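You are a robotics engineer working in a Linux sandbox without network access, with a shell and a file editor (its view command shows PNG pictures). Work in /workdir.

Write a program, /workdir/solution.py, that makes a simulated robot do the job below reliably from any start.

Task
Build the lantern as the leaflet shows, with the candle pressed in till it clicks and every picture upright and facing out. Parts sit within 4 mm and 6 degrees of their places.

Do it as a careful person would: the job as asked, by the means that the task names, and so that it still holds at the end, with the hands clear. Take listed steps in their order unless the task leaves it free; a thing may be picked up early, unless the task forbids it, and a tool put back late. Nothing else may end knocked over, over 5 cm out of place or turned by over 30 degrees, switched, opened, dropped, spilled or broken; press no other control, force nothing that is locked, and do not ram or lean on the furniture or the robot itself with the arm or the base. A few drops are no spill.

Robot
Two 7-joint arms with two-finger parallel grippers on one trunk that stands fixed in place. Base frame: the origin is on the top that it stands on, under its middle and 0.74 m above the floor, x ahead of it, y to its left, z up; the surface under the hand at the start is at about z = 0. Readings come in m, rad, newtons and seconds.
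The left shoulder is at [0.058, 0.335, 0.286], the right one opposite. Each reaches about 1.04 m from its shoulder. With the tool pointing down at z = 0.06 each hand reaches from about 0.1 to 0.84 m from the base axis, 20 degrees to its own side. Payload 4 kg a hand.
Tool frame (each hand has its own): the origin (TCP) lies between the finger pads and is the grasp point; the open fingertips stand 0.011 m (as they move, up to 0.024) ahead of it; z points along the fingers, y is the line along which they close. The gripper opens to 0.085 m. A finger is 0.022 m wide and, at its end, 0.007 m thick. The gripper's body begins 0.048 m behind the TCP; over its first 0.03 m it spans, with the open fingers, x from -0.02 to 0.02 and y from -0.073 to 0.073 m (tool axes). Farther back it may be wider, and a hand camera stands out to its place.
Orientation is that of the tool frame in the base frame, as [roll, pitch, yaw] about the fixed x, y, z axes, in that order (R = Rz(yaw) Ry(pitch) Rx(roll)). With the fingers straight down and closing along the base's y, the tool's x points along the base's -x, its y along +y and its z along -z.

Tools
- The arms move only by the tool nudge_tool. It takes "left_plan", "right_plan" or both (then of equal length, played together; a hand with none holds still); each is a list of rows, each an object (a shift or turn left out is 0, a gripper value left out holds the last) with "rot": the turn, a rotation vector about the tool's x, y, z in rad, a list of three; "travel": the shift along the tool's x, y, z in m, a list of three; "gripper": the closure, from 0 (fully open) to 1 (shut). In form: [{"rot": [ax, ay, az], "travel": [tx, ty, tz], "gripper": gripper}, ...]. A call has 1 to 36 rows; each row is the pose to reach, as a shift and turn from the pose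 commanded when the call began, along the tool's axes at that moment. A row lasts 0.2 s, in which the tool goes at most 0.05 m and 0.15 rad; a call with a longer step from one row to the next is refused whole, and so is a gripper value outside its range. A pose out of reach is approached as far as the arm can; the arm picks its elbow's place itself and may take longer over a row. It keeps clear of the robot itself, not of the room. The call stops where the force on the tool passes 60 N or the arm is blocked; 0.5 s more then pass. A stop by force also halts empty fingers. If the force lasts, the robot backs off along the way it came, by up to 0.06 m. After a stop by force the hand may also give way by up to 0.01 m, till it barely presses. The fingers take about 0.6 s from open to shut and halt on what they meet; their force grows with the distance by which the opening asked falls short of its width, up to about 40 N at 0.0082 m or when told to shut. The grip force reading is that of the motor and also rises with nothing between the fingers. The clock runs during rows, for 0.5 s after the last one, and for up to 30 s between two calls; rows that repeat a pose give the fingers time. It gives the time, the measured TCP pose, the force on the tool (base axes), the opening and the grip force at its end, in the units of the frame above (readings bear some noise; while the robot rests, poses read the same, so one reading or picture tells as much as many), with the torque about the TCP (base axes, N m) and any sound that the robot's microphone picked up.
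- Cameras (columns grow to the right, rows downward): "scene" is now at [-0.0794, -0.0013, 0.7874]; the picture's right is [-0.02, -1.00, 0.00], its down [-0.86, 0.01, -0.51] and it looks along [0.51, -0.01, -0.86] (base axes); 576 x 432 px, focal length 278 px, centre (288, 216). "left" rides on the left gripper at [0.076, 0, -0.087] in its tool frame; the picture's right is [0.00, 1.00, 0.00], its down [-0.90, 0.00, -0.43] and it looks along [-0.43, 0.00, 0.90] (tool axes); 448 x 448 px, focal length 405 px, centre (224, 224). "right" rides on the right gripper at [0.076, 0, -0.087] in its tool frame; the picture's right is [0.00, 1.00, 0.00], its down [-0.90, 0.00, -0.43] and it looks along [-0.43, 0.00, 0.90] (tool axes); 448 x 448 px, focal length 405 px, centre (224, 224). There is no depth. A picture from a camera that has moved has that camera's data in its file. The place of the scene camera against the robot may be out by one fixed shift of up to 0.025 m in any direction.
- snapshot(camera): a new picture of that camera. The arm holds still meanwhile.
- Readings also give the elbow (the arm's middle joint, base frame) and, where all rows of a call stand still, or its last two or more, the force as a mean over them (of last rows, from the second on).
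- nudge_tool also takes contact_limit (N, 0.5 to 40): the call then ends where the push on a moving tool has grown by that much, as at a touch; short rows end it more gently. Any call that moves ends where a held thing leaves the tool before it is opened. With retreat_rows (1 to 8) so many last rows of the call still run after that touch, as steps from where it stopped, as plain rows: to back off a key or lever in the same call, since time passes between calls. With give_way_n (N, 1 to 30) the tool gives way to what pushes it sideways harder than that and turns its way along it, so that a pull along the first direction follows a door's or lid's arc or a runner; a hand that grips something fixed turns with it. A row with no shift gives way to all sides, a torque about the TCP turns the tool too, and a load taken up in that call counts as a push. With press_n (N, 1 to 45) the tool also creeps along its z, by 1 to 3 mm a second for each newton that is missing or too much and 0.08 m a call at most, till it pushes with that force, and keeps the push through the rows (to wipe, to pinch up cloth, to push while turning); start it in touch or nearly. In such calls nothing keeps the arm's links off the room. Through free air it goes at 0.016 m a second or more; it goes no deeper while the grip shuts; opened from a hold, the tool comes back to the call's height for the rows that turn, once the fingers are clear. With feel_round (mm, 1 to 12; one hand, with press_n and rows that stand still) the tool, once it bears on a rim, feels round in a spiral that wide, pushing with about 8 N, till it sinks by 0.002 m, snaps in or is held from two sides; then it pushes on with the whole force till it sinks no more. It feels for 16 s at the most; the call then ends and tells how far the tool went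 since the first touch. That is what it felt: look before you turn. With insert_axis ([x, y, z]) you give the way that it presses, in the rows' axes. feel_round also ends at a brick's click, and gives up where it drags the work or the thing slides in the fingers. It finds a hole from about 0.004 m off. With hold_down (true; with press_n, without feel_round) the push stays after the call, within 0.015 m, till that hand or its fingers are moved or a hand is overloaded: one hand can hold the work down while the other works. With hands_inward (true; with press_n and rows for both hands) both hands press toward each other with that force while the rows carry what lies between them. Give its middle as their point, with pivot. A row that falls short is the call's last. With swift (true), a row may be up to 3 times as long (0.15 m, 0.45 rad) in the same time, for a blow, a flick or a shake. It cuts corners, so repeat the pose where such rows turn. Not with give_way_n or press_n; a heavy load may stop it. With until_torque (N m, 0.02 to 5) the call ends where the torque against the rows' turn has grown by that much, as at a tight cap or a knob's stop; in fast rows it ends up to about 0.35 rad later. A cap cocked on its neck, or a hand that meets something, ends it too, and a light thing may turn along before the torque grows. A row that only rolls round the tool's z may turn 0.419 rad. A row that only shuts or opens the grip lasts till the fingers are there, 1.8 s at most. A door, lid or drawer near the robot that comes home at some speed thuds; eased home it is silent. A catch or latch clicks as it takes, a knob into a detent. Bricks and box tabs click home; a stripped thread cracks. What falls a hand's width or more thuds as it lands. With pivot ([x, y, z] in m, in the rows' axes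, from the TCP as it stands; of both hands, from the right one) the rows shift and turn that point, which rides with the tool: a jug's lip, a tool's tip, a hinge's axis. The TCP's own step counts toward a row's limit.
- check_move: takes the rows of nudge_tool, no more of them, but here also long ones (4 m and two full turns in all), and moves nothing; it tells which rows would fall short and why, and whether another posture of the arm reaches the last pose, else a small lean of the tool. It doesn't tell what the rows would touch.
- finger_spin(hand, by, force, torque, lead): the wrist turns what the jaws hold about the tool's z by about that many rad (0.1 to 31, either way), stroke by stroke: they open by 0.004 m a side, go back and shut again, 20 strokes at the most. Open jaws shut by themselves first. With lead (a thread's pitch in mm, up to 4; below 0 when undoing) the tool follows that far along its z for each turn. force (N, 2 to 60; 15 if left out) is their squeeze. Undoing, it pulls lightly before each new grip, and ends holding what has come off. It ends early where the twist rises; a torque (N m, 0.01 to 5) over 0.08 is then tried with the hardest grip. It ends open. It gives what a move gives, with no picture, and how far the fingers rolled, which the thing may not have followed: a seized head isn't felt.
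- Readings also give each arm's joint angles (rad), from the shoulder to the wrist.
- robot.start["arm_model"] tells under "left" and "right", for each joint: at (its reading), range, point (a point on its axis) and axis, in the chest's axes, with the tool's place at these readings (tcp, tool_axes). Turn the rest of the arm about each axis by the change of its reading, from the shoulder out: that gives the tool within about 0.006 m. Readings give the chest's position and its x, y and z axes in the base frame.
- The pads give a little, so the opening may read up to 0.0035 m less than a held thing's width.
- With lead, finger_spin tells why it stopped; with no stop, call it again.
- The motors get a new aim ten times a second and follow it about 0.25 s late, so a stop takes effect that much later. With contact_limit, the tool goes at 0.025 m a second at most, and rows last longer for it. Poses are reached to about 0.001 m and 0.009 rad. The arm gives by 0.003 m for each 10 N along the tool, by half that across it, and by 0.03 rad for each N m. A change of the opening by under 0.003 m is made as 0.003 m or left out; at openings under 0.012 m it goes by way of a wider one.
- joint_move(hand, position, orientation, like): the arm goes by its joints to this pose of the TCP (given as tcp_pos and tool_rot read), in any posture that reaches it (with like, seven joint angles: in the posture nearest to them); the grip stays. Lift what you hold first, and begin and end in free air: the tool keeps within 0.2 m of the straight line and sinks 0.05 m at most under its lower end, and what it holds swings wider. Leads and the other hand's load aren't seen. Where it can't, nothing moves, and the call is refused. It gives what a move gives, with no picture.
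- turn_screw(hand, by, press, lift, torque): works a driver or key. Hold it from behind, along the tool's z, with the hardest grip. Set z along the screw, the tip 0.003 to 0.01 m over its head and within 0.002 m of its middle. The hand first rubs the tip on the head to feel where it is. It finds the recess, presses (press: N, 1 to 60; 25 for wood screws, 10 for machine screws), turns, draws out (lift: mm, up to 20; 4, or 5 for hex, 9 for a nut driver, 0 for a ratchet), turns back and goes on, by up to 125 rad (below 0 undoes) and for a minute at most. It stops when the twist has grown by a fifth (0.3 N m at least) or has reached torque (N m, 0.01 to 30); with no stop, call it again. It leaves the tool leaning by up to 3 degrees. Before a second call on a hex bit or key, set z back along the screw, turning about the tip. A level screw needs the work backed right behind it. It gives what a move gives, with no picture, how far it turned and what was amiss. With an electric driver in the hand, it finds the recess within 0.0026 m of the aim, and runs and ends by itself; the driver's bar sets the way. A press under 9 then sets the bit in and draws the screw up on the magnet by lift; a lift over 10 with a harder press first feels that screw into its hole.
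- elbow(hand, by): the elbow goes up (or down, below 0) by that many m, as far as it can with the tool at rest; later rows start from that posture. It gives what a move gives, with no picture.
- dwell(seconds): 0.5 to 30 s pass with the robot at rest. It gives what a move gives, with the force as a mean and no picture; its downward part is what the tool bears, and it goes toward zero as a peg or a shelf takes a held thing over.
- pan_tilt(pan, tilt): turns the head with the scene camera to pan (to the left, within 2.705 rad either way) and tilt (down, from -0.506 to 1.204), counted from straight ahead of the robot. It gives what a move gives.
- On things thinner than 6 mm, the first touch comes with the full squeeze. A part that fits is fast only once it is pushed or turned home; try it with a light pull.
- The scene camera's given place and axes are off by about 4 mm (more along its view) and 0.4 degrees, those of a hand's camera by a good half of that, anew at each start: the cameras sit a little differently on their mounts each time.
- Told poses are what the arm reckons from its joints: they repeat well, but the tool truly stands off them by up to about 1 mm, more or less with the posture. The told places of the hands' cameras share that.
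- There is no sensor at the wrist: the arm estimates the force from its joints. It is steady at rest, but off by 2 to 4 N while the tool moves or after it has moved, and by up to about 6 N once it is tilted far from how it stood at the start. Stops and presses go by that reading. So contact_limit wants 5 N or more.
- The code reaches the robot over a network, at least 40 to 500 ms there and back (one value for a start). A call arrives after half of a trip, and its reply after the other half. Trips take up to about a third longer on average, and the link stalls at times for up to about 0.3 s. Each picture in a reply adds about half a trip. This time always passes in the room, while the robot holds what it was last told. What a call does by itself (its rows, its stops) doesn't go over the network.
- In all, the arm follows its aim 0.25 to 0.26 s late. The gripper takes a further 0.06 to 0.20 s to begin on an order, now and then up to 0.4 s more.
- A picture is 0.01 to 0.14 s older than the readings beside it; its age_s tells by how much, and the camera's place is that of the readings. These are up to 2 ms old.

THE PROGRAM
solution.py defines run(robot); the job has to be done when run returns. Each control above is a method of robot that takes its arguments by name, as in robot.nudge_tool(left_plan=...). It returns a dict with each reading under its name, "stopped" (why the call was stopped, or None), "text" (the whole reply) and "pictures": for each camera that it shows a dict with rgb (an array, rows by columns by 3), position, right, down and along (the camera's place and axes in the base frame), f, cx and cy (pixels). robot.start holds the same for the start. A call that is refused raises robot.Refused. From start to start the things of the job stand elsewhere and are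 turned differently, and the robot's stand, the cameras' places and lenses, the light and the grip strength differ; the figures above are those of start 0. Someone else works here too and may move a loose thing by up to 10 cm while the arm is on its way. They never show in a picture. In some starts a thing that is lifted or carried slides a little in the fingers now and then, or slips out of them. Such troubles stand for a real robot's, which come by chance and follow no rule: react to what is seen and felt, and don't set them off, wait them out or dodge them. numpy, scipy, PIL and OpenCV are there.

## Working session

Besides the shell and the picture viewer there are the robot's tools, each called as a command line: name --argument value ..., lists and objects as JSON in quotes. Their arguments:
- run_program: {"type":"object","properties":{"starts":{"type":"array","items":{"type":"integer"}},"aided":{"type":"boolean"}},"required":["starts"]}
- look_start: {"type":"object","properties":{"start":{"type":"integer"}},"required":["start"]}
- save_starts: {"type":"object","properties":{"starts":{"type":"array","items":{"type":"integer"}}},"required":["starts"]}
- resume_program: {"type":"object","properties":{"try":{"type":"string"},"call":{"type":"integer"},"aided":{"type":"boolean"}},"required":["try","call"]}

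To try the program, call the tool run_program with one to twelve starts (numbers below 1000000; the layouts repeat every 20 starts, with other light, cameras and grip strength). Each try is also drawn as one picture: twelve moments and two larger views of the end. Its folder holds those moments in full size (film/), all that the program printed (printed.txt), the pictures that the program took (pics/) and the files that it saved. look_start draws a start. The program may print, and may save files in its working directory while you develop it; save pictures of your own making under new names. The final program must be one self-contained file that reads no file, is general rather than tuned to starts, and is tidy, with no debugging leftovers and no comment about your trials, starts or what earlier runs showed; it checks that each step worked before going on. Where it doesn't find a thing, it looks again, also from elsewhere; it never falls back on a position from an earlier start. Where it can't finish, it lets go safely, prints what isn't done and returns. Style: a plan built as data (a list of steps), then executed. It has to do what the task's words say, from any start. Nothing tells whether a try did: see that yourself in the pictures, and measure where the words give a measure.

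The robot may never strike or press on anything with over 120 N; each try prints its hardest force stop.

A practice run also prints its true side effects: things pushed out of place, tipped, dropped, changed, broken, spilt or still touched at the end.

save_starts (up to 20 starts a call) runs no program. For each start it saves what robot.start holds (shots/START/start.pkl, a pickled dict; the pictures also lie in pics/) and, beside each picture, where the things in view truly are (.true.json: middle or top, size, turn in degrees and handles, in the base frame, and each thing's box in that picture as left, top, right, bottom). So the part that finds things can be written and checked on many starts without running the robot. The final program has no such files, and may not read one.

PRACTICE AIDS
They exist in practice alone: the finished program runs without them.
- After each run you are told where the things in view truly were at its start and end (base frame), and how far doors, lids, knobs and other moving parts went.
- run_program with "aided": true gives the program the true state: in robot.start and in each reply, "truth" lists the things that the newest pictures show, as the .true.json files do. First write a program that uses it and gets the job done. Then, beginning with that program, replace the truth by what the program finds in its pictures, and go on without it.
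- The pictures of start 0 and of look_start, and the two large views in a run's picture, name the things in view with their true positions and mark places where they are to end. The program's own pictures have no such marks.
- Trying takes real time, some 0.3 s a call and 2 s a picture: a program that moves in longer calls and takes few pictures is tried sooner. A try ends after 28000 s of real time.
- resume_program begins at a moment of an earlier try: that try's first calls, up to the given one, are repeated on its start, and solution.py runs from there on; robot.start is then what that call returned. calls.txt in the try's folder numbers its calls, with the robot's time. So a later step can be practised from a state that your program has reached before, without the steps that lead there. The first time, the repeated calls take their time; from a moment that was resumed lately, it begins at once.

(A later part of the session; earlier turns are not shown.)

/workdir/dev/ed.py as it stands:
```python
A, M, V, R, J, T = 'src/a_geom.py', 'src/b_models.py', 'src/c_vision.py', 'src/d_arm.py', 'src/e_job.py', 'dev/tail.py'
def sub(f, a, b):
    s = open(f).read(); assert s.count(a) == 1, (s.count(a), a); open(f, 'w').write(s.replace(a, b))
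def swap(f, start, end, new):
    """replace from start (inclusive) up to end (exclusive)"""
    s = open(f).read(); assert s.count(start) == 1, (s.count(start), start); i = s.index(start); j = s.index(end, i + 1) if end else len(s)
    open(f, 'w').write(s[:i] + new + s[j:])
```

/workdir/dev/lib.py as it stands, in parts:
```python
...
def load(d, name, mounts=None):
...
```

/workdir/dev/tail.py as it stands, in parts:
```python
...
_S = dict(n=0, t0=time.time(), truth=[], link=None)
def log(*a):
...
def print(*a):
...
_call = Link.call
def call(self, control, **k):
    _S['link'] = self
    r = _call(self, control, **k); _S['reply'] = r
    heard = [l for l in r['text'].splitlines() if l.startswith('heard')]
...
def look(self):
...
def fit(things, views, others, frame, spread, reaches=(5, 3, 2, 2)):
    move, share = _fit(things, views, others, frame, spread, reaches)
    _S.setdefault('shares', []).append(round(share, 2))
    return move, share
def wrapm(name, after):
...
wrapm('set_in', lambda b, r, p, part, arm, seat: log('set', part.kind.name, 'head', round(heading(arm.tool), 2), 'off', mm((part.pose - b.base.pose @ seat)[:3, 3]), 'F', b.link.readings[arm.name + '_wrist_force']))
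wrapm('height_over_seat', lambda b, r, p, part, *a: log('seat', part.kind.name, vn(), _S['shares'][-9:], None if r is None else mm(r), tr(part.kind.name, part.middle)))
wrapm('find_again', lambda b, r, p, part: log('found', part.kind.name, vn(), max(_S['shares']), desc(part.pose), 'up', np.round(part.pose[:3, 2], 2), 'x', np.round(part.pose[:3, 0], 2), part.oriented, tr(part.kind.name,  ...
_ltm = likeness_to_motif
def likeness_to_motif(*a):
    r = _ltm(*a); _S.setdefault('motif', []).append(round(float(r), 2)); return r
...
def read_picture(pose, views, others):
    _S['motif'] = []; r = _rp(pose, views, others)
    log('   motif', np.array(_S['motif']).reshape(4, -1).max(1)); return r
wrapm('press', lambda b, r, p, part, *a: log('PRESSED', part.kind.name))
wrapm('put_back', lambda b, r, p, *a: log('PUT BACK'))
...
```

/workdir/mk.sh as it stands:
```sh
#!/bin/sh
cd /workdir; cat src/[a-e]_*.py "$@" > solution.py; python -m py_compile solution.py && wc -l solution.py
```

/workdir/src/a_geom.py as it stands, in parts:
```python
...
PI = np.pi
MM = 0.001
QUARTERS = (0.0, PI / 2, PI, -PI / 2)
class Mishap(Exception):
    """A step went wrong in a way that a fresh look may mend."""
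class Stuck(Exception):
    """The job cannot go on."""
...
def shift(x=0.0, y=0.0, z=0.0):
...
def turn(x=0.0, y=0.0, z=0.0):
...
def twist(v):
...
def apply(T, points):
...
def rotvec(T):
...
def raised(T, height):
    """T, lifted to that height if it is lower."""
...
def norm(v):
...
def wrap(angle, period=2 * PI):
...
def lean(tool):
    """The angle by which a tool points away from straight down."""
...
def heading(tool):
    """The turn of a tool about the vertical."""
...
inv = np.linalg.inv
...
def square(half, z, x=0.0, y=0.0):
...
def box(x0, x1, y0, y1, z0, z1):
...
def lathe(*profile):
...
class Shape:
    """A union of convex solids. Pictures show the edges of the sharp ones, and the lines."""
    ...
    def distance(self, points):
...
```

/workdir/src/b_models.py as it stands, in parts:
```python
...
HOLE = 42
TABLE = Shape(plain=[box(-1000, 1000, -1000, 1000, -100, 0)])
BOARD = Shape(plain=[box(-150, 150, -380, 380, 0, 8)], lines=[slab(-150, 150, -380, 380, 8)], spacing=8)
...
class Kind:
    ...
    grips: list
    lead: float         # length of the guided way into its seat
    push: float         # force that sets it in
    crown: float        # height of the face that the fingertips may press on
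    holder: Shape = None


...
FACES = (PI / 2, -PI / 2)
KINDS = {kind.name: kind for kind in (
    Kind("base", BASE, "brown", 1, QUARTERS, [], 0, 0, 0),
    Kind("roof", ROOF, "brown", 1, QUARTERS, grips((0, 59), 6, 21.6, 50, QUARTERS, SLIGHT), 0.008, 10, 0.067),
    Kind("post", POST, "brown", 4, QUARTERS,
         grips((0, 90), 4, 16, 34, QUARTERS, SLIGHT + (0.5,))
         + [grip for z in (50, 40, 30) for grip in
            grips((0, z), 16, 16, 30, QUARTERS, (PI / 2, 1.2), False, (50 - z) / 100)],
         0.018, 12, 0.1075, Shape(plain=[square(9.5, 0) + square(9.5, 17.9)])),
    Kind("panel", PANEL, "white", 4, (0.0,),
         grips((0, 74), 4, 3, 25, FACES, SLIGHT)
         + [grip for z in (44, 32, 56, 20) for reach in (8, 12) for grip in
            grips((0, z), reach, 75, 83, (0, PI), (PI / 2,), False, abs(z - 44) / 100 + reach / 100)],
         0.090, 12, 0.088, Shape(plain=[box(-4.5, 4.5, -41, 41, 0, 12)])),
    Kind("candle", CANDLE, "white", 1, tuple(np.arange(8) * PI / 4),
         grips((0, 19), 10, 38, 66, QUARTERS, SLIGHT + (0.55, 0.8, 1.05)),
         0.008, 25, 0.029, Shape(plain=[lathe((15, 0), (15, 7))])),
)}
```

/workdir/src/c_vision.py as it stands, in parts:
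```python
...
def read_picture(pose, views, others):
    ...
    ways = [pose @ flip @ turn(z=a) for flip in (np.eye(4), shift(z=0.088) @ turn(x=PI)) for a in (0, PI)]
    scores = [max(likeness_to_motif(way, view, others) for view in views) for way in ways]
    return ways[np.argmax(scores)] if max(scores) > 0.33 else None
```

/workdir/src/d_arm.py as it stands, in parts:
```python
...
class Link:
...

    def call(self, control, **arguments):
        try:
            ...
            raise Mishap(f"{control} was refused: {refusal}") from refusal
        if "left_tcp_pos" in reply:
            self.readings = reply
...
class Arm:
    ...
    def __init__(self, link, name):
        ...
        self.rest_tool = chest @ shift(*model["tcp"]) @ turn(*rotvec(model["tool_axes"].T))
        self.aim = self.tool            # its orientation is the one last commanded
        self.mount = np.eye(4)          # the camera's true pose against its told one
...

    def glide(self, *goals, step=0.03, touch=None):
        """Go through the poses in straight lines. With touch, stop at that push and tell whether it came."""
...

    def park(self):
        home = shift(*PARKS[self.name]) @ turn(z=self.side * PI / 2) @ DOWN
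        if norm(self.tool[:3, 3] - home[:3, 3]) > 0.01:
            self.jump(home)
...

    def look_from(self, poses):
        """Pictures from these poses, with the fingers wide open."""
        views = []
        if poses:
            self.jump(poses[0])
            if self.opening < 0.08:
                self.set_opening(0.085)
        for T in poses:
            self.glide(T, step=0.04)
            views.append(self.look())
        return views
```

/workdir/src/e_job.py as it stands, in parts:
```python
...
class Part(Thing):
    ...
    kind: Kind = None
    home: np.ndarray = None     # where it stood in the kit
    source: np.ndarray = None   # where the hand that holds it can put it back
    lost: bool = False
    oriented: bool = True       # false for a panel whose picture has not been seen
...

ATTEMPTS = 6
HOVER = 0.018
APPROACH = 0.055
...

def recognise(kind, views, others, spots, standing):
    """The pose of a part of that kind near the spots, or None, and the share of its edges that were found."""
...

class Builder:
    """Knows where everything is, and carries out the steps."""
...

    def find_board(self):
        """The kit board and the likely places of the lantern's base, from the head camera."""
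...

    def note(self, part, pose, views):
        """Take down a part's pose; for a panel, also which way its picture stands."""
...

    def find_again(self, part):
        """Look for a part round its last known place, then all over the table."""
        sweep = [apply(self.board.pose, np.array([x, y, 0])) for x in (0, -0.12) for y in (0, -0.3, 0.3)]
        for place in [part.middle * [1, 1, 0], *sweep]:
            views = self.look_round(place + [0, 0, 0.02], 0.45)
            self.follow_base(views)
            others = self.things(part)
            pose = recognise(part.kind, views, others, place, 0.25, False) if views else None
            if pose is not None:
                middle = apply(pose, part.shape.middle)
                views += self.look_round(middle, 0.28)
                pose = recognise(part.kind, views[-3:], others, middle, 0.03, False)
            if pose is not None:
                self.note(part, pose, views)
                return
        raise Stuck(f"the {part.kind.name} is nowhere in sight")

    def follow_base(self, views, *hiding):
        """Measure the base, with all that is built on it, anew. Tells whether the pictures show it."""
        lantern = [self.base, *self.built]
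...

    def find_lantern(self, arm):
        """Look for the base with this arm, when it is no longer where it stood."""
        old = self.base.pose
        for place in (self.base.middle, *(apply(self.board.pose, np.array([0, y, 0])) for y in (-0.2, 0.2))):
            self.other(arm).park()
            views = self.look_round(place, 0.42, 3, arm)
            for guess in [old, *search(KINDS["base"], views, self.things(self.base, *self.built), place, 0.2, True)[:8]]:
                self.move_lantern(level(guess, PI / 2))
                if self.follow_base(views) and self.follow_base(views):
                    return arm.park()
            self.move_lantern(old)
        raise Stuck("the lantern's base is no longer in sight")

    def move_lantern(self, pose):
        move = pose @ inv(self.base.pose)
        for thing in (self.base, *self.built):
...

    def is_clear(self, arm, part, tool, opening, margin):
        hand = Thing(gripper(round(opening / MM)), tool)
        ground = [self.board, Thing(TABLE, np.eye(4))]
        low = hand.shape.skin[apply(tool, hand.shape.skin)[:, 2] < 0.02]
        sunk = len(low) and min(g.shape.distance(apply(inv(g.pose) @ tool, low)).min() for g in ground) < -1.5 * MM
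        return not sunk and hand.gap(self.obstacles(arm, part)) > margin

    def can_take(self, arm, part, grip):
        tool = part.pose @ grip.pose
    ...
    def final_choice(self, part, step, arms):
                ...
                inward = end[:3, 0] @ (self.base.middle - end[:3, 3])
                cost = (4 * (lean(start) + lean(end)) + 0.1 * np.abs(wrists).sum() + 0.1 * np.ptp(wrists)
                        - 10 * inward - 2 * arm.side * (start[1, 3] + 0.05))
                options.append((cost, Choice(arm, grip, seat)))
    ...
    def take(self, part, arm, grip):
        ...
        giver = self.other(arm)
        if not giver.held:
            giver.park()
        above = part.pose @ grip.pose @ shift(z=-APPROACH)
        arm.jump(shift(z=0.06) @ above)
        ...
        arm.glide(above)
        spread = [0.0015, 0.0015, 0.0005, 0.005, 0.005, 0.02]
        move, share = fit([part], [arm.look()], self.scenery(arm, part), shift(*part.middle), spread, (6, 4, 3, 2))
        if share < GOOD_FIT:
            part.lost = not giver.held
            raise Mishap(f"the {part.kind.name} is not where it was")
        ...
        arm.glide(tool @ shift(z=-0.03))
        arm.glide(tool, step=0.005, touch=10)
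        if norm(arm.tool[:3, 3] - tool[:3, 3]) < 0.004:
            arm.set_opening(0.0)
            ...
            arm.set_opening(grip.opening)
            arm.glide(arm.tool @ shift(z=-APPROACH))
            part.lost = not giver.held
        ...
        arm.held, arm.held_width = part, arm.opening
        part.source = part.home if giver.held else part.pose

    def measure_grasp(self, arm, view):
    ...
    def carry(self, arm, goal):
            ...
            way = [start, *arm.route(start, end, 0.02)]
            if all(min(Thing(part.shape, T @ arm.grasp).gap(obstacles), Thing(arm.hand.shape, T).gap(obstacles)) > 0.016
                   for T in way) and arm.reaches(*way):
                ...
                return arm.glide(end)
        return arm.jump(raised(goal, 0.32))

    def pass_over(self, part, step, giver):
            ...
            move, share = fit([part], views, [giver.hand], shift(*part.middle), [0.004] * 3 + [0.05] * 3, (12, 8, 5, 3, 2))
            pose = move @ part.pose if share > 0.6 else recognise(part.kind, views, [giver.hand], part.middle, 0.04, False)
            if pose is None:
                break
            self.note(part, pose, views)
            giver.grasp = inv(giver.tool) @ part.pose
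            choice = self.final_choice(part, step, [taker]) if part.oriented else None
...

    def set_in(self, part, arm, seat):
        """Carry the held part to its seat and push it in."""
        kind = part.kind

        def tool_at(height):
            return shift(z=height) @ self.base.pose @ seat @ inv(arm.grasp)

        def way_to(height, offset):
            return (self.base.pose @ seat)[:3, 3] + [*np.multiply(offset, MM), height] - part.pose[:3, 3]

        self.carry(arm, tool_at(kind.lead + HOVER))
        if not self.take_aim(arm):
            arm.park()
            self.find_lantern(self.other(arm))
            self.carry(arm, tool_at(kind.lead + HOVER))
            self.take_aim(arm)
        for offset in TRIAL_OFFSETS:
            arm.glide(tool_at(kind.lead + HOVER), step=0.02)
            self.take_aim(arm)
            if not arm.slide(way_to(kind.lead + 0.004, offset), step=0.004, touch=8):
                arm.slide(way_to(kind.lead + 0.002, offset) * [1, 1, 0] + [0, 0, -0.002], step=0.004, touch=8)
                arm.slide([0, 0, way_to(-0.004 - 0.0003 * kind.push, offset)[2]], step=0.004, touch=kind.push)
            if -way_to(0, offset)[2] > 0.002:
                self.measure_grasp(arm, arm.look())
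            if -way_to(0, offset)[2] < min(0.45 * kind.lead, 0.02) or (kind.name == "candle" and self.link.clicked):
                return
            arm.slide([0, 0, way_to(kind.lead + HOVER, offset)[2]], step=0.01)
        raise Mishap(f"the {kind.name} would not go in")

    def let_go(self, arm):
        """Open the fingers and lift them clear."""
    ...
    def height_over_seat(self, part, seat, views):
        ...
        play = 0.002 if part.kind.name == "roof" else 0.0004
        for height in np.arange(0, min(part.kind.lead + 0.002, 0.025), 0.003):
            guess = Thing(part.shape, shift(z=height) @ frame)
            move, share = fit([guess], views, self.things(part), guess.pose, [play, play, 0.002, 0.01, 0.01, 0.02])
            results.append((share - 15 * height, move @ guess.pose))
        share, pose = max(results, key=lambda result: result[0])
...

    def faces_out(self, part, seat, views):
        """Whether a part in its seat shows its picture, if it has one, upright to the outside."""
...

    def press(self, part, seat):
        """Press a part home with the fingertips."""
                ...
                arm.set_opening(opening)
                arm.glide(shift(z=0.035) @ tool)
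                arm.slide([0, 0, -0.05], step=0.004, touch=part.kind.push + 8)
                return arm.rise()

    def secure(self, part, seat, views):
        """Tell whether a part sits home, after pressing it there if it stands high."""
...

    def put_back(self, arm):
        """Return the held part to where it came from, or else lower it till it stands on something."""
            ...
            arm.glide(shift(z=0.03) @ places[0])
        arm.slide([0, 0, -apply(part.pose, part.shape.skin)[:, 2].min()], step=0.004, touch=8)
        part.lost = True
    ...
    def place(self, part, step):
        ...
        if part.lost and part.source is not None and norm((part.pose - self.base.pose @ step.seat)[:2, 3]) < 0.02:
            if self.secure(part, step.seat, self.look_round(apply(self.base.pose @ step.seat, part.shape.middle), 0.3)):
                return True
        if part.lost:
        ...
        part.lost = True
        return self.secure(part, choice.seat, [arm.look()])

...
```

```bash
cd /workdir; python - <<'EOF'
exec(open('dev/ed.py').read())
# ---- arm
sub(R, "self.aim = self.tool            # its orientation is the one last commanded", "self.aim = self.tool            # the pose last commanded")
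swap(R, "    def glide(self, *goals", "    def park(self):", '''    def send(self, poses, **options):
        """Play poses as rows. Tells why the tool did not get to the last one, if it did not."""
        moves = [inv(self.aim) @ T for T in poses]
        rows = [{"travel": move[:3, 3].tolist(), "rot": rotvec(move).tolist()} for move in moves]
        stopped = self.link.call("nudge_tool", **{self.name + "_plan": rows}, **options)["stopped"]
        miss = inv(self.tool) @ poses[-1]
        if not stopped and (norm(miss[:3, 3]) > 0.02 or norm(rotvec(miss)) > 0.08):
            stopped = "out of reach"
        self.aim = self.tool if stopped else poses[-1]
        self.check_hold()
        return stopped

    def glide(self, goal, step=0.03):
        """Go to a pose in a straight line."""
        poses = self.route(self.aim, goal, step)
        for i in range(0, len(poses), 18):
            stopped = self.send(poses[i:i + 18])
            if stopped:
                raise Mishap(f"the {self.name} arm fell short: {stopped}")

    def slide(self, way, step=0.03):
        """Shift the tool along the base's axes."""
        self.glide(shift(*way) @ self.aim, step)

    def feel(self, way, force):
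        """Shift the tool slowly till it pushes with that force. Tells whether it came to that."""
        start, way = self.aim, np.array(way, float)
        count = min(36, int(norm(way) / 0.004) + 1)
        stopped = self.send([shift(*way * i / count) @ start for i in range(1, count + 1)], contact_limit=force)
        if stopped:
            self.aim = shift(*way * (way @ (self.tool - start)[:3, 3]) / (way @ way)) @ start
        return bool(stopped)

    @property
    def safe_height(self):
        return TRAVEL + 0.06 * bool(self.held)

    def rise(self):
        if self.aim[2, 3] < self.safe_height - 0.02:
            self.glide(raised(self.aim, self.safe_height))

    def jump(self, T):
        """Go by the joints, high over everything, to above a pose."""
        T = raised(T, self.safe_height)
        angles = self.posture(T)
        if angles is None:
            raise Mishap(f"the {self.name} arm cannot reach there")
        self.rise()
        stopped = self.link.call("joint_move", tries=3, hand=self.name, position=T[:3, 3].tolist(),
                                 orientation=Rotation.from_matrix(T[:3, :3]).as_euler("xyz").tolist(),
                                 like=angles.tolist())["stopped"]
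        self.aim = self.tool if stopped else T
        self.check_hold()
        if stopped:
            raise Mishap(f"the {self.name} arm was stopped: {stopped}")

''')
sub(R, "        if norm(self.tool[:3, 3] - home[:3, 3]) > 0.01:", "        if norm((self.tool - home)[:3, 3]) > 0.03:")
swap(R, "    def call(self, control, **arguments):", '        if "left_tcp_pos" in reply', '''    def call(self, control, tries=1, **arguments):
        try:
            reply = getattr(self.robot, control)(**arguments)
        except self.robot.Refused as refusal:
            if tries > 1:
                return self.call(control, tries - 1, **arguments)
            raise Mishap(f"{control} was refused: {refusal}") from refusal
''')
swap(R, "    def look_from(self, poses):", None, '''    def look_from(self, poses):
        """Pictures, with the fingers wide open, from those of the poses that the arm gets to."""
        views, near = [], False
        for T in poses:
            try:
                if not near:
                    self.jump(T)
                if self.opening < 0.08:
                    self.set_opening(0.085)
                self.glide(T, step=0.04)
                views.append(self.look())
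                near = True
            except Mishap:
                near = False
        return views
''')
# ---- vision
sub(V, "    scores = [max(likeness_to_motif(way, view, others) for view in views) for way in ways]", "    scores = [max((motif_score(way, view, others) for view in views), default=0.0) for way in ways]")
sub(V, "def likeness_to_motif(", "def motif_score(")
sub(V, "def motif_score(", '''def shows_holes(pose, view):
    """Whether a view shows the four dark post holes of a base at that pose."""
    holes = np.array([[x, y, 26] for x in (-HOLE, HOLE) for y in (-HOLE, HOLE)]) * MM
    dark = view.read(cv2.erode(view.light, np.ones((7, 7))), apply(pose, holes))
    return np.median(view.read(view.light, apply(pose, holes * [0.65, 0.65, 1])) - dark) > 0.6


def motif_score(''')
# ---- models
sub(M, '''    lead: float         # length of the guided way into its seat
''', '''    lead: float         # length of the guided way into its seat
    depth: float        # how far past its seat the hand aims; below 0 it slides the rest by itself
''')
swap(M, 'KINDS = {', None, '''KINDS = {kind.name: kind for kind in (
    Kind("base", BASE, "brown", 1, QUARTERS, [], 0, 0, 0, 0),
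    Kind("roof", ROOF, "brown", 1, QUARTERS,
         grips((0, 59), 6, 21.6, 50, QUARTERS, SLIGHT + (0.45,)),
         0.008, 0.007, 10, 0.067),
    Kind("post", POST, "brown", 4, QUARTERS,
         grips((0, 90), 4, 16, 34, QUARTERS, SLIGHT + (0.5,))
         + [grip for z in (88, 70) for grip in grips((0, z), 23, 16, 30, QUARTERS, (0.8, 0.95), True, 0.5)]
         + [grip for z in (50, 40, 30, 20) for grip in
            grips((0, z), 16, 16, 30, QUARTERS, (PI / 2, 1.2, 1.9), False, (50 - z) / 100)],
         0.018, 0.007, 12, 0.1075, Shape(plain=[square(9.5, 0) + square(9.5, 17.9)])),
    Kind("panel", PANEL, "white", 4, (0.0,),
         grips((0, 74), 4, 3, 25, FACES, SLIGHT + (0.4,))
         + [grip for z in (44, 32, 56, 20, 68, 12) for reach in (7, 10.7) for grip in
            grips((0, z), reach, 75, 83, (0, PI), (PI / 2,), False, abs(z - 44) / 100 + reach / 100)],
         0.090, -0.020, 12, 0.088, Shape(plain=[box(-4.5, 4.5, -41, 41, 0, 12)])),
    Kind("candle", CANDLE, "white", 1, tuple(np.arange(8) * PI / 4),
         grips((0, 19), 10, 38, 66, QUARTERS, SLIGHT + (0.55, 0.8, 1.0))
         + grips((0, 17), 12, 38, 56, QUARTERS, (PI / 2, 1.9), False),
         0.008, 0.012, 25, 0.029, Shape(plain=[lathe((15, 0), (15, 7))])),
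)}
''')
# ---- job
sub(J, "ATTEMPTS = 6\nHOVER = 0.018", "ATTEMPTS = 8\nHOVER = 0.02")
swap(J, "def recognise(", "class Builder:", '''def recognise(kind, views, others, spots, standing, count=1, least=GOOD_FIT):
    """Up to count poses of parts of that kind near the spots, the best fitting first."""
    tilt = 0.03 if kind.name == "panel" else 0.003
    spread = [0.004, 0.004, 1e-5, tilt, tilt, 0.1] if standing else [0.004] * 3 + [0.1] * 3
    tried, fits, poses = [], [], []
    for guess in search(kind, views, others, spots, standing) if views else []:
        marks = apply(guess, kind.shape.skin)
        if len(tried) < count + 3 and all(kind.shape.distance(apply(inv(T), marks)).max() > 0.004 for T in tried):
            tried.append(guess)
            for pose in (guess @ likeness for likeness in likenesses(kind, standing)):
                for reaches in ((6, 4, 3), (3, 2)):
                    hiding = others + ([Thing(kind.holder, pose)] if standing and kind.holder else [])
                    frame = pose if standing else pose @ shift(*kind.shape.middle)
                    move, share = fit([Thing(kind.shape, pose)], views, hiding, frame, spread, reaches)
                    pose = move @ pose
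                fits.append((share, pose))
    for share, pose in sorted(fits, key=lambda entry: -entry[0]):
        if share > least and all(norm((pose - T)[:3, 3]) > 0.03 for T in poses):
            poses.append(pose)
    return poses[:count]


''')
swap(J, "    def find_board(self):", "    def note(self, part", '''    def spots(self, centre, radius, depth=0.0, margin=0.0):
        """Points round a centre that lie over the board, or within a margin of it but short of the leaflet."""
        spots = grid(centre, radius, depth)
        x, y, z = apply(inv(self.board.pose), spots).T
        return spots[(x > -0.15 - margin) & (x < 0.17) & (np.abs(y) < 0.38 + margin) & (z > 0)]

    def find_board(self):
        """The kit board and the likely places of the lantern's base, from the head camera."""
        for pan, tilt in ((0.0, 1.05), (0.4, 0.95), (-0.4, 0.95), (0.0, 0.75)):
            self.link.call("pan_tilt", pan=pan, tilt=tilt)
            view = View(self.link.call("snapshot", camera="scene")["pictures"]["scene"])
            green = cv2.morphologyEx(np.uint8(view.colours["green"]), cv2.MORPH_OPEN, np.ones((3, 3)))
            for outline in cv2.findContours(green, cv2.RETR_EXTERNAL, cv2.CHAIN_APPROX_NONE)[0]:
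                rim = np.float32(view.ground(outline[:, 0], BOARD_TOP)[:, :2])
                centre, (length, width), angle = cv2.minAreaRect(rim)
                if abs(min(length, width) - 0.30) < 0.06 and abs(max(length, width) - 0.76) < 0.12:
                    yaw = wrap(np.radians(angle) + PI / 2 * (length > width), PI)
                    self.board = Thing(BOARD, shift(*centre) @ turn(z=yaw))
                    guesses = search(KINDS["base"], [view], [], self.spots(self.board.middle, 0.4), True)
                    return [T[:3, 3] for T in guesses] + [self.board.middle]
        raise Stuck("the kit board is not in sight")

    def find_base(self, guesses):
        """Look at the likely places till the base is there."""
        seen = []
        for guess in guesses:
            if all(norm(guess - place) > 0.06 for place in seen):
                seen.append(guess)
                views = self.look_round(guess, 0.32, 1, self.arms[0])
                for pose in recognise(KINDS["base"], views, [], self.spots(guess, 0.12), True, 2, 0.3):
                    if shows_holes(pose, views[0]):
                        return Thing(BASE, level(pose, PI / 2), "brown")
        raise Mishap("the lantern's base is not in sight")

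    def calibrate(self, arm):
        """Find how a hand camera sits on its mount, from pictures of the base. Gives those of the kit."""
        near = self.look_round(apply(self.base.pose, np.array([0, 0, 0.026])), 0.24, 4, arm)
        far = self.look_round(apply(self.board.pose, np.array([0, 0.2 * arm.side, 0.03])), 0.45, 3, arm)
        frame = self.base.pose

        def to_camera(x, view):
            return inv(view.told @ twist(x[:6])) @ frame @ twist(x[6:]) @ inv(frame)

        spread = [0.003] * 3 + [0.005] * 3 + [0.01, 0.01, 0.0002, 0.0005, 0.0005, 0.05]
        x, share = adjust([self.base], near + far, [], to_camera, spread, (16, 10, 6, 4, 3, 2, 2))
        if share < 0.6 or len(near) < 3:
            raise Mishap("the base was not where it had been")
        arm.mount, self.base.pose = twist(x[:6]), level(frame @ twist(x[6:]), PI / 2)
        return far

    def find_parts(self, kind, views):
        """Take down the parts of a kind that stand on the board and are not known yet."""
        missing = kind.count - sum(part.kind is kind for part in self.loose)
        spots = self.spots(self.board.middle, 0.4)
        for pose in recognise(kind, views, self.things(), spots, True, missing) if missing else []:
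            if Thing(kind.shape, pose).gap(self.things()) > 0:
                self.fixtures += [Thing(kind.holder, level(pose, 2 * PI))] if kind.holder else []
                self.loose.append(Part(kind.shape, pose, kind.colour, kind))
                self.note(self.loose[-1], pose, views)

    def survey(self):
        """Find the board, the base and every part."""
        for arm in self.arms:
            arm.park()
        self.base, self.fixtures, self.loose = None, [], []
        self.base = self.find_base(self.find_board())
        views = [view for arm in self.arms for view in self.calibrate(arm)]
        spread = [0.02, 0.02, 0.0005, 0.001, 0.001, 0.03]
        move, share = fit([self.board], views, [], self.board.pose, spread, (40, 20, 10, 5, 3))
        if share > GOOD_FIT:
            self.board.pose = move @ self.board.pose
        kinds = list(KINDS.values())[1:]
        for y in (None, 0.25, -0.25, 0.0):
            if len(self.loose) < len(PLAN):
                views = views if y is None else self.look_round(apply(self.board.pose, np.array([0, y, 0.03])), 0.4, 4)
                for kind in kinds:
                    self.find_parts(kind, views)
        for kind in kinds:
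            missing = kind.count - sum(part.kind is kind for part in self.loose)
            self.loose += [Part(kind.shape, self.board.pose, kind.colour, kind, lost=True) for _ in range(missing)]
        return True

''')
sub(J, '''    home: np.ndarray = None     # where it stood in the kit
    source: np.ndarray = None   # where the hand that holds it can put it back
''', '''    source: np.ndarray = None   # where it was last taken up
''')
swap(J, "    def find_again(self, part):", "    def follow_base(", '''    def find_again(self, part):
        """Look for a part round its last known place, then all over the table."""
        sweep = [apply(self.board.pose, np.array([x, y, 0])) for x in (0, -0.15) for y in (0, -0.3, 0.3)]
        for place in [part.middle * [1, 1, 0], *sweep]:
            views = self.look_round(place + [0, 0, 0.02], 0.45)
            self.follow_base(views)
            others = self.things(part)
            for margin in (0.01, 0.3):
                spots = self.spots(place + [0, 0, 0.079], 0.25, 0.075, margin)
                for guess in recognise(part.kind, views, others, spots, False, 2, 0.3):
                    middle = apply(guess, part.shape.middle)
                    close = self.look_round(middle, 0.28)
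                    for pose in recognise(part.kind, close, others, grid(middle, 0.03, 0.03), False, 1, 0.55):
                        found = Thing(part.shape, pose)
                        if abs(found.gap([*others, self.board, GROUND])) < 0.008:
                            return self.note(part, pose, close + views)
        raise Mishap(f"the {part.kind.name} is nowhere in sight")

''')
sub(M, "TABLE = Shape(plain=[box(-1000, 1000, -1000, 1000, -100, 0)])", "GROUND = Thing(Shape(plain=[box(-1000, 1000, -1000, 1000, -100, 0)]), np.eye(4))")
swap(J, "    def find_lantern(self, arm):", "    def move_lantern(", '''    def find_lantern(self, arm):
        """Look for the base with this arm, when it is no longer where it stood."""
        old = self.base.pose
        others = self.things(self.base, *self.built)
        for place in (self.base.middle, *(apply(self.board.pose, np.array([0, y, 0.02])) for y in (-0.2, 0.2))):
            self.other(arm).park()
            views = self.look_round(place, 0.42, 3, arm)
            for pose in recognise(KINDS["base"], views, others, self.spots(place, 0.2), True, 2, 0.3):
                self.move_lantern(old @ level(inv(old) @ pose, PI / 2) @ shift(z=-BOARD_TOP))
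                if self.follow_base(views):
                    return arm.park()
            self.move_lantern(old)
        raise Mishap("the lantern's base is no longer in sight")

''')
swap(J, "    def is_clear(self, arm", "    def can_take(", '''    def is_clear(self, arm, part, tool, opening, margin):
        """Whether the hand has room at a pose; its fingertips may just bear on the ground."""
        hand = Thing(gripper(round(opening / MM)), tool)
        return hand.gap([self.board, GROUND]) > -2.2 * MM and hand.gap(self.obstacles(arm, part)) > margin

''')
sub(J, "cost = (4 * (lean(start) + lean(end)) +", "cost = (grip.cost + 3 * (lean(start) + lean(end)) +")
sub(J, "- 10 * inward - 2 * arm.side * (start[1, 3] + 0.05))", "- 10 * inward - 5 * arm.side * (start[1, 3] + 0.05))")
swap(J, "        spread = [0.0015, 0.0015, 0.0005, 0.005", "        if share < GOOD_FIT:\n            part.lost", '''        view, spread = arm.look(), [0.0015, 0.0015, 0.0005, 0.005, 0.005, 0.02]
        fits = [fit([part], [view], self.scenery(arm, part), shift(*part.middle), spread, reaches)
                for reaches in ((6, 4, 3, 2), (14, 9, 5, 3, 2))]
        move, share = max(fits, key=lambda entry: entry[1])
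''')
sub(J, "        arm.glide(tool, step=0.005, touch=10)\n", "        arm.feel(0.03 * tool[:3, 2], 10)\n")
sub(J, "            arm.glide(arm.tool @ shift(z=-APPROACH))", "            arm.glide(arm.aim @ shift(z=-APPROACH))")
sub(J, "        part.source = part.home if giver.held else part.pose\n", "        if not giver.held:\n            part.source = part.pose\n")
sub(J, "gap(obstacles)) > 0.016", "gap(obstacles)) > 0.018")
sub(J, "        return arm.jump(raised(goal, 0.32))", "        return arm.jump(goal)")
sub(J, '''            pose = move @ part.pose if share > 0.6 else recognise(part.kind, views, [giver.hand], part.middle, 0.04, False)
            if pose is None:
                break
            self.note(part, pose, views)
''', '''            poses = [move @ part.pose] if share > 0.6 else recognise(
                part.kind, views, [giver.hand], grid(part.middle, 0.04, 0.04), False)
            if not poses:
                break
            self.note(part, poses[0], views)
''')
swap(J, "    def set_in(self, part, arm, seat):", "    def let_go(", '''    def set_in(self, part, arm, seat):
        """Carry the held part to its seat and push it in."""
        kind, self.link.clicked = part.kind, False

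        def hovering():
            return self.base.pose @ shift(z=kind.lead + HOVER) @ seat @ inv(arm.grasp)

        def height():
            return (part.pose - self.base.pose @ seat)[2, 3]

        self.carry(arm, hovering())
        if not self.take_aim(arm):
            arm.park()
            self.find_lantern(self.other(arm))
            self.carry(arm, hovering())
            self.take_aim(arm)
        for offset in TRIAL_OFFSETS:
            arm.glide(hovering(), step=0.02)
            self.take_aim(arm)
            arm.glide(shift(*np.multiply(offset, MM), -0.004) @ hovering())
            arm.feel([0, 0, -height() - kind.depth], kind.push)
            if height() > 0.002:
                self.measure_grasp(arm, arm.look())
            if height() < 0.45 * kind.lead or (kind.name == "candle" and self.link.clicked):
                return
            arm.slide([0, 0, kind.lead + HOVER - height()], step=0.01)
        raise Mishap(f"the {kind.name} would not go in")

''')
sub(J, "min(part.kind.lead + 0.002, 0.025)", "min(part.kind.lead + 0.002, 0.04)")
sub(J, "share - 15 * height, move", "share - min(15 * height, 0.1), move")
swap(J, "    def faces_out(self", "    def press(self", '''    def is_framed(self, part, seat, views):
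        """Whether a panel shows its picture upright to the outside, between posts that stand straight."""
        pose = self.base.pose @ seat
        seen, others = read_picture(pose, views, self.things(part)), self.things(part) + [Thing(PANEL, pose)]
        for post in [t for t in self.built if t.shape is POST and norm((t.pose - pose)[:2, 3]) < 0.05]:
            move, share = fit([post], views, [t for t in others if t is not post], post.pose,
                              [0.0005] * 3 + [0.03] * 3, (10, 7, 5, 3, 2))
            if share < GOOD_FIT or norm(rotvec(move)[:2]) > 0.045:
                return False
        return seen is not None and np.allclose(seen, pose)

''')
sub(J, "arm.slide([0, 0, -0.05], step=0.004, touch=part.kind.push + 8)", "arm.feel([0, 0, -0.065], part.kind.push + 8)")
sub(J, "arm.glide(shift(z=0.035) @ tool)", "arm.glide(shift(z=0.05) @ tool)")
swap(J, "    def secure(self", "    def put_back(", '''    def sits(self, part, seat, views):
        """Whether the pictures show a part home in its seat; the candle must have clicked."""
        height = self.height_over_seat(part, seat, views)
        return (height is not None and height < 0.002
                and (part.kind.name != "candle" or self.link.clicked)
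                and (part.kind.name != "panel" or self.is_framed(part, seat, views)))

    def secure(self, part, seat):
        """Look at a seat from all round and, if the part stands high in it, press it home. Tells whether it sits."""
        middle = apply(self.base.pose @ seat, part.shape.middle)
        views = self.look_round(middle, 0.3, 4)
        if self.sits(part, seat, views):
            return True
        if self.height_over_seat(part, seat, views) is None:
            return False
        self.press(part, seat)
        return self.sits(part, seat, self.look_round(middle, 0.3, 4))

''')
sub(J, "arm.slide([0, 0, -apply(part.pose, part.shape.skin)[:, 2].min()], step=0.004, touch=8)", "arm.feel([0, 0, -apply(part.pose, part.shape.skin)[:, 2].min()], 8)")
sub(J, '''            if self.secure(part, step.seat, self.look_round(apply(self.base.pose @ step.seat, part.shape.middle), 0.3)):
''', '''            if self.secure(part, step.seat):
''')
sub(J, "        return self.secure(part, choice.seat, [arm.look()])", "        return self.sits(part, choice.seat, [arm.look()]) or self.secure(part, choice.seat)")
# ---- dev tail
s = open(T).read().replace('likeness_to_motif', 'motif_score').replace("def call(self, control, **k):", "def call(self, control, *a, **k):").replace("r = _call(self, control, **k)", "r = _call(self, control, *a, **k)")
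s = s.replace("reshape(4, -1).max(1))", "reshape(4, -1).max(1, initial=0))")
s = s.replace("wrapm('press',", "wrapm('is_framed', lambda b, r, p, *a: log('   framed', r, _S['shares'], _S['tilts'][-2:]))\nwrapm('press',")
s = s.replace("    _S.setdefault('shares', []).append(round(share, 2))", "    _S.setdefault('shares', []).append(round(share, 2)); _S.setdefault('tilts', []).append(round(float(norm(rotvec(move)[:2])), 3))")
s = s.replace("_S['shares'][-9:], None if", "_S['shares'][1:4], None if")
open(T, 'w').write(s)
EOF
./mk.sh dev/tail.py
cat > dev/plan.py <<'EOF'
import glob, pickle, time
for f in sorted(glob.glob('/workdir/src/[a-e]_*.py')): exec(compile(open(f).read(), f, 'exec'))
from types import SimpleNamespace as NS
np.set_printoptions(precision=3, suppress=True, linewidth=200)
def builder(s, bx, by):
    b = Builder(NS(start=pickle.load(open(f'/workdir/shots/{s}/start.pkl', 'rb'))))
    b.board = Thing(BOARD, shift(bx, by)); b.base = Thing(BASE, shift(bx - 0.01, by, 0.008), 'brown')
    def add(name, x, y, T=np.eye(4)):
        k = KINDS[name]; p = shift(bx + x * MM, by + y * MM, 0.008)
        b.loose.append(Part(k.shape, p @ T, k.colour, k))
        if k.holder: b.fixtures.append(Thing(k.holder, p))
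    add('roof', 70, 160); add('candle', -85, 140)
    for x in (-70, 50):
        for y in (265, 340): add('post', x, y)
    for x in (-80, 50):
        for y in (-160, -285): add('panel', x, y, turn(z=PI) @ turn(y=-0.035))
    return b
if __name__ == '__main__':
  for s, bx, by in ((0, .345, -.04), (1, .345, .01), (3, .345, -.14), (6, .345, -.09), (5, .295, -.04)):
    b = builder(s, bx, by); t = time.time(); out = []
    for step in PLAN:
        part = min((p for p in b.loose if p.kind.name == step.kind), key=lambda p: (p.lost, norm(p.middle - b.base.middle)))
        c = b.final_choice(part, step, b.arms)
        out.append(f"{step.kind[:3]}({part.pose[0,3]:.2f},{part.pose[1,3]:.2f}) " + (f"{c.arm.name[0]} {lean(part.pose @ c.grip.pose):.2f} {heading(part.pose @ c.grip.pose):.1f}>{heading(b.base.pose @ c.seat @ c.grip.pose):.1f}" if c else 'NONE'))
        b.loose.remove(part); b.built.append(Thing(part.shape, b.base.pose @ step.seat, part.colour))
    print(bx, by, round(time.time() - t), ' | '.join(out))
EOF
python dev/plan.py
```

```text
1408 solution.py
0.345 -0.04 4 can(0.26,0.10) l 0.00 1.6>1.6 | pos(0.27,0.23) l 0.00 3.1>3.1 | pos(0.39,0.23) l 0.00 1.6>-0.0 | pos(0.27,0.30) l 0.12 3.1>1.6 | pos(0.39,0.30) l 0.00 3.1>1.6 | pan(0.39,-0.20) r 0.03 1.6>-1.6 | pan(0.26,-0.20) r 0.03 -1.6>3.1 | pan(0.39,-0.33) r 0.03 1.6>-3.1 | pan(0.26,-0.33) r 0.40 -1.6>-1.6 | roo(0.41,0.12) l 0.00 3.1>3.1
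0.345 0.01 3 can(0.26,0.15) l 0.00 3.1>2.4 | pos(0.27,0.28) l 0.12 3.1>3.1 | pos(0.39,0.28) l 0.00 1.6>-0.0 | pos(0.27,0.35) l 0.12 3.1>1.6 | pos(0.39,0.35) l 0.00 3.1>1.6 | pan(0.39,-0.15) r 0.03 1.6>-1.6 | pan(0.26,-0.15) r 0.03 -1.6>3.1 | pan(0.39,-0.28) r 0.03 1.6>-3.1 | pan(0.26,-0.28) r 0.12 -1.6>-1.6 | roo(0.41,0.17) l 0.00 3.1>3.1
0.345 -0.14 2 can(0.26,0.00) l 0.00 1.6>1.6 | pos(0.27,0.12) l 0.00 3.1>3.1 | pos(0.39,0.12) l 0.00 1.6>-0.0 | pos(0.27,0.20) l 0.00 1.6>1.6 | pos(0.39,0.20) l 0.00 3.1>1.6 | pan(0.39,-0.30) r 0.03 1.6>-1.6 | pan(0.26,-0.30) r 0.25 -1.6>3.1 | pan(0.39,-0.43) r 0.03 1.6>-3.1 | pan(0.26,-0.43) r 0.03 -1.6>-1.6 | roo(0.41,0.02) l 0.00 1.6>1.6
0.345 -0.09 2 can(0.26,0.05) l 0.00 1.6>1.6 | pos(0.27,0.18) l 0.00 3.1>3.1 | pos(0.39,0.18) l 0.00 1.6>-0.0 | pos(0.27,0.25) l 0.00 3.1>1.6 | pos(0.39,0.25) l 0.00 3.1>1.6 | pan(0.39,-0.25) r 0.03 1.6>-1.6 | pan(0.26,-0.25) r 0.03 -1.6>3.1 | pan(0.39,-0.38) r 0.03 1.6>-3.1 | pan(0.26,-0.38) r 0.12 1.6>1.6 | roo(0.41,0.07) l 0.00 1.6>1.6
0.295 -0.04 4 can(0.21,0.10) l 0.00 1.6>1.6 | pos(0.22,0.23) l 0.12 3.1>3.1 | pos(0.34,0.23) l 0.00 1.6>-0.0 | pos(0.22,0.30) l 0.25 3.1>1.6 | pos(0.34,0.30) l 0.00 3.1>1.6 | pan(0.34,-0.20) r 0.03 1.6>-1.6 | pan(0.21,-0.20) r 0.12 -1.6>3.1 | pan(0.34,-0.33) r 0.03 1.6>-3.1 | pan(0.21,-0.33) l 0.03 1.6>1.6 | roo(0.36,0.12) l 0.00 1.6>1.6
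```

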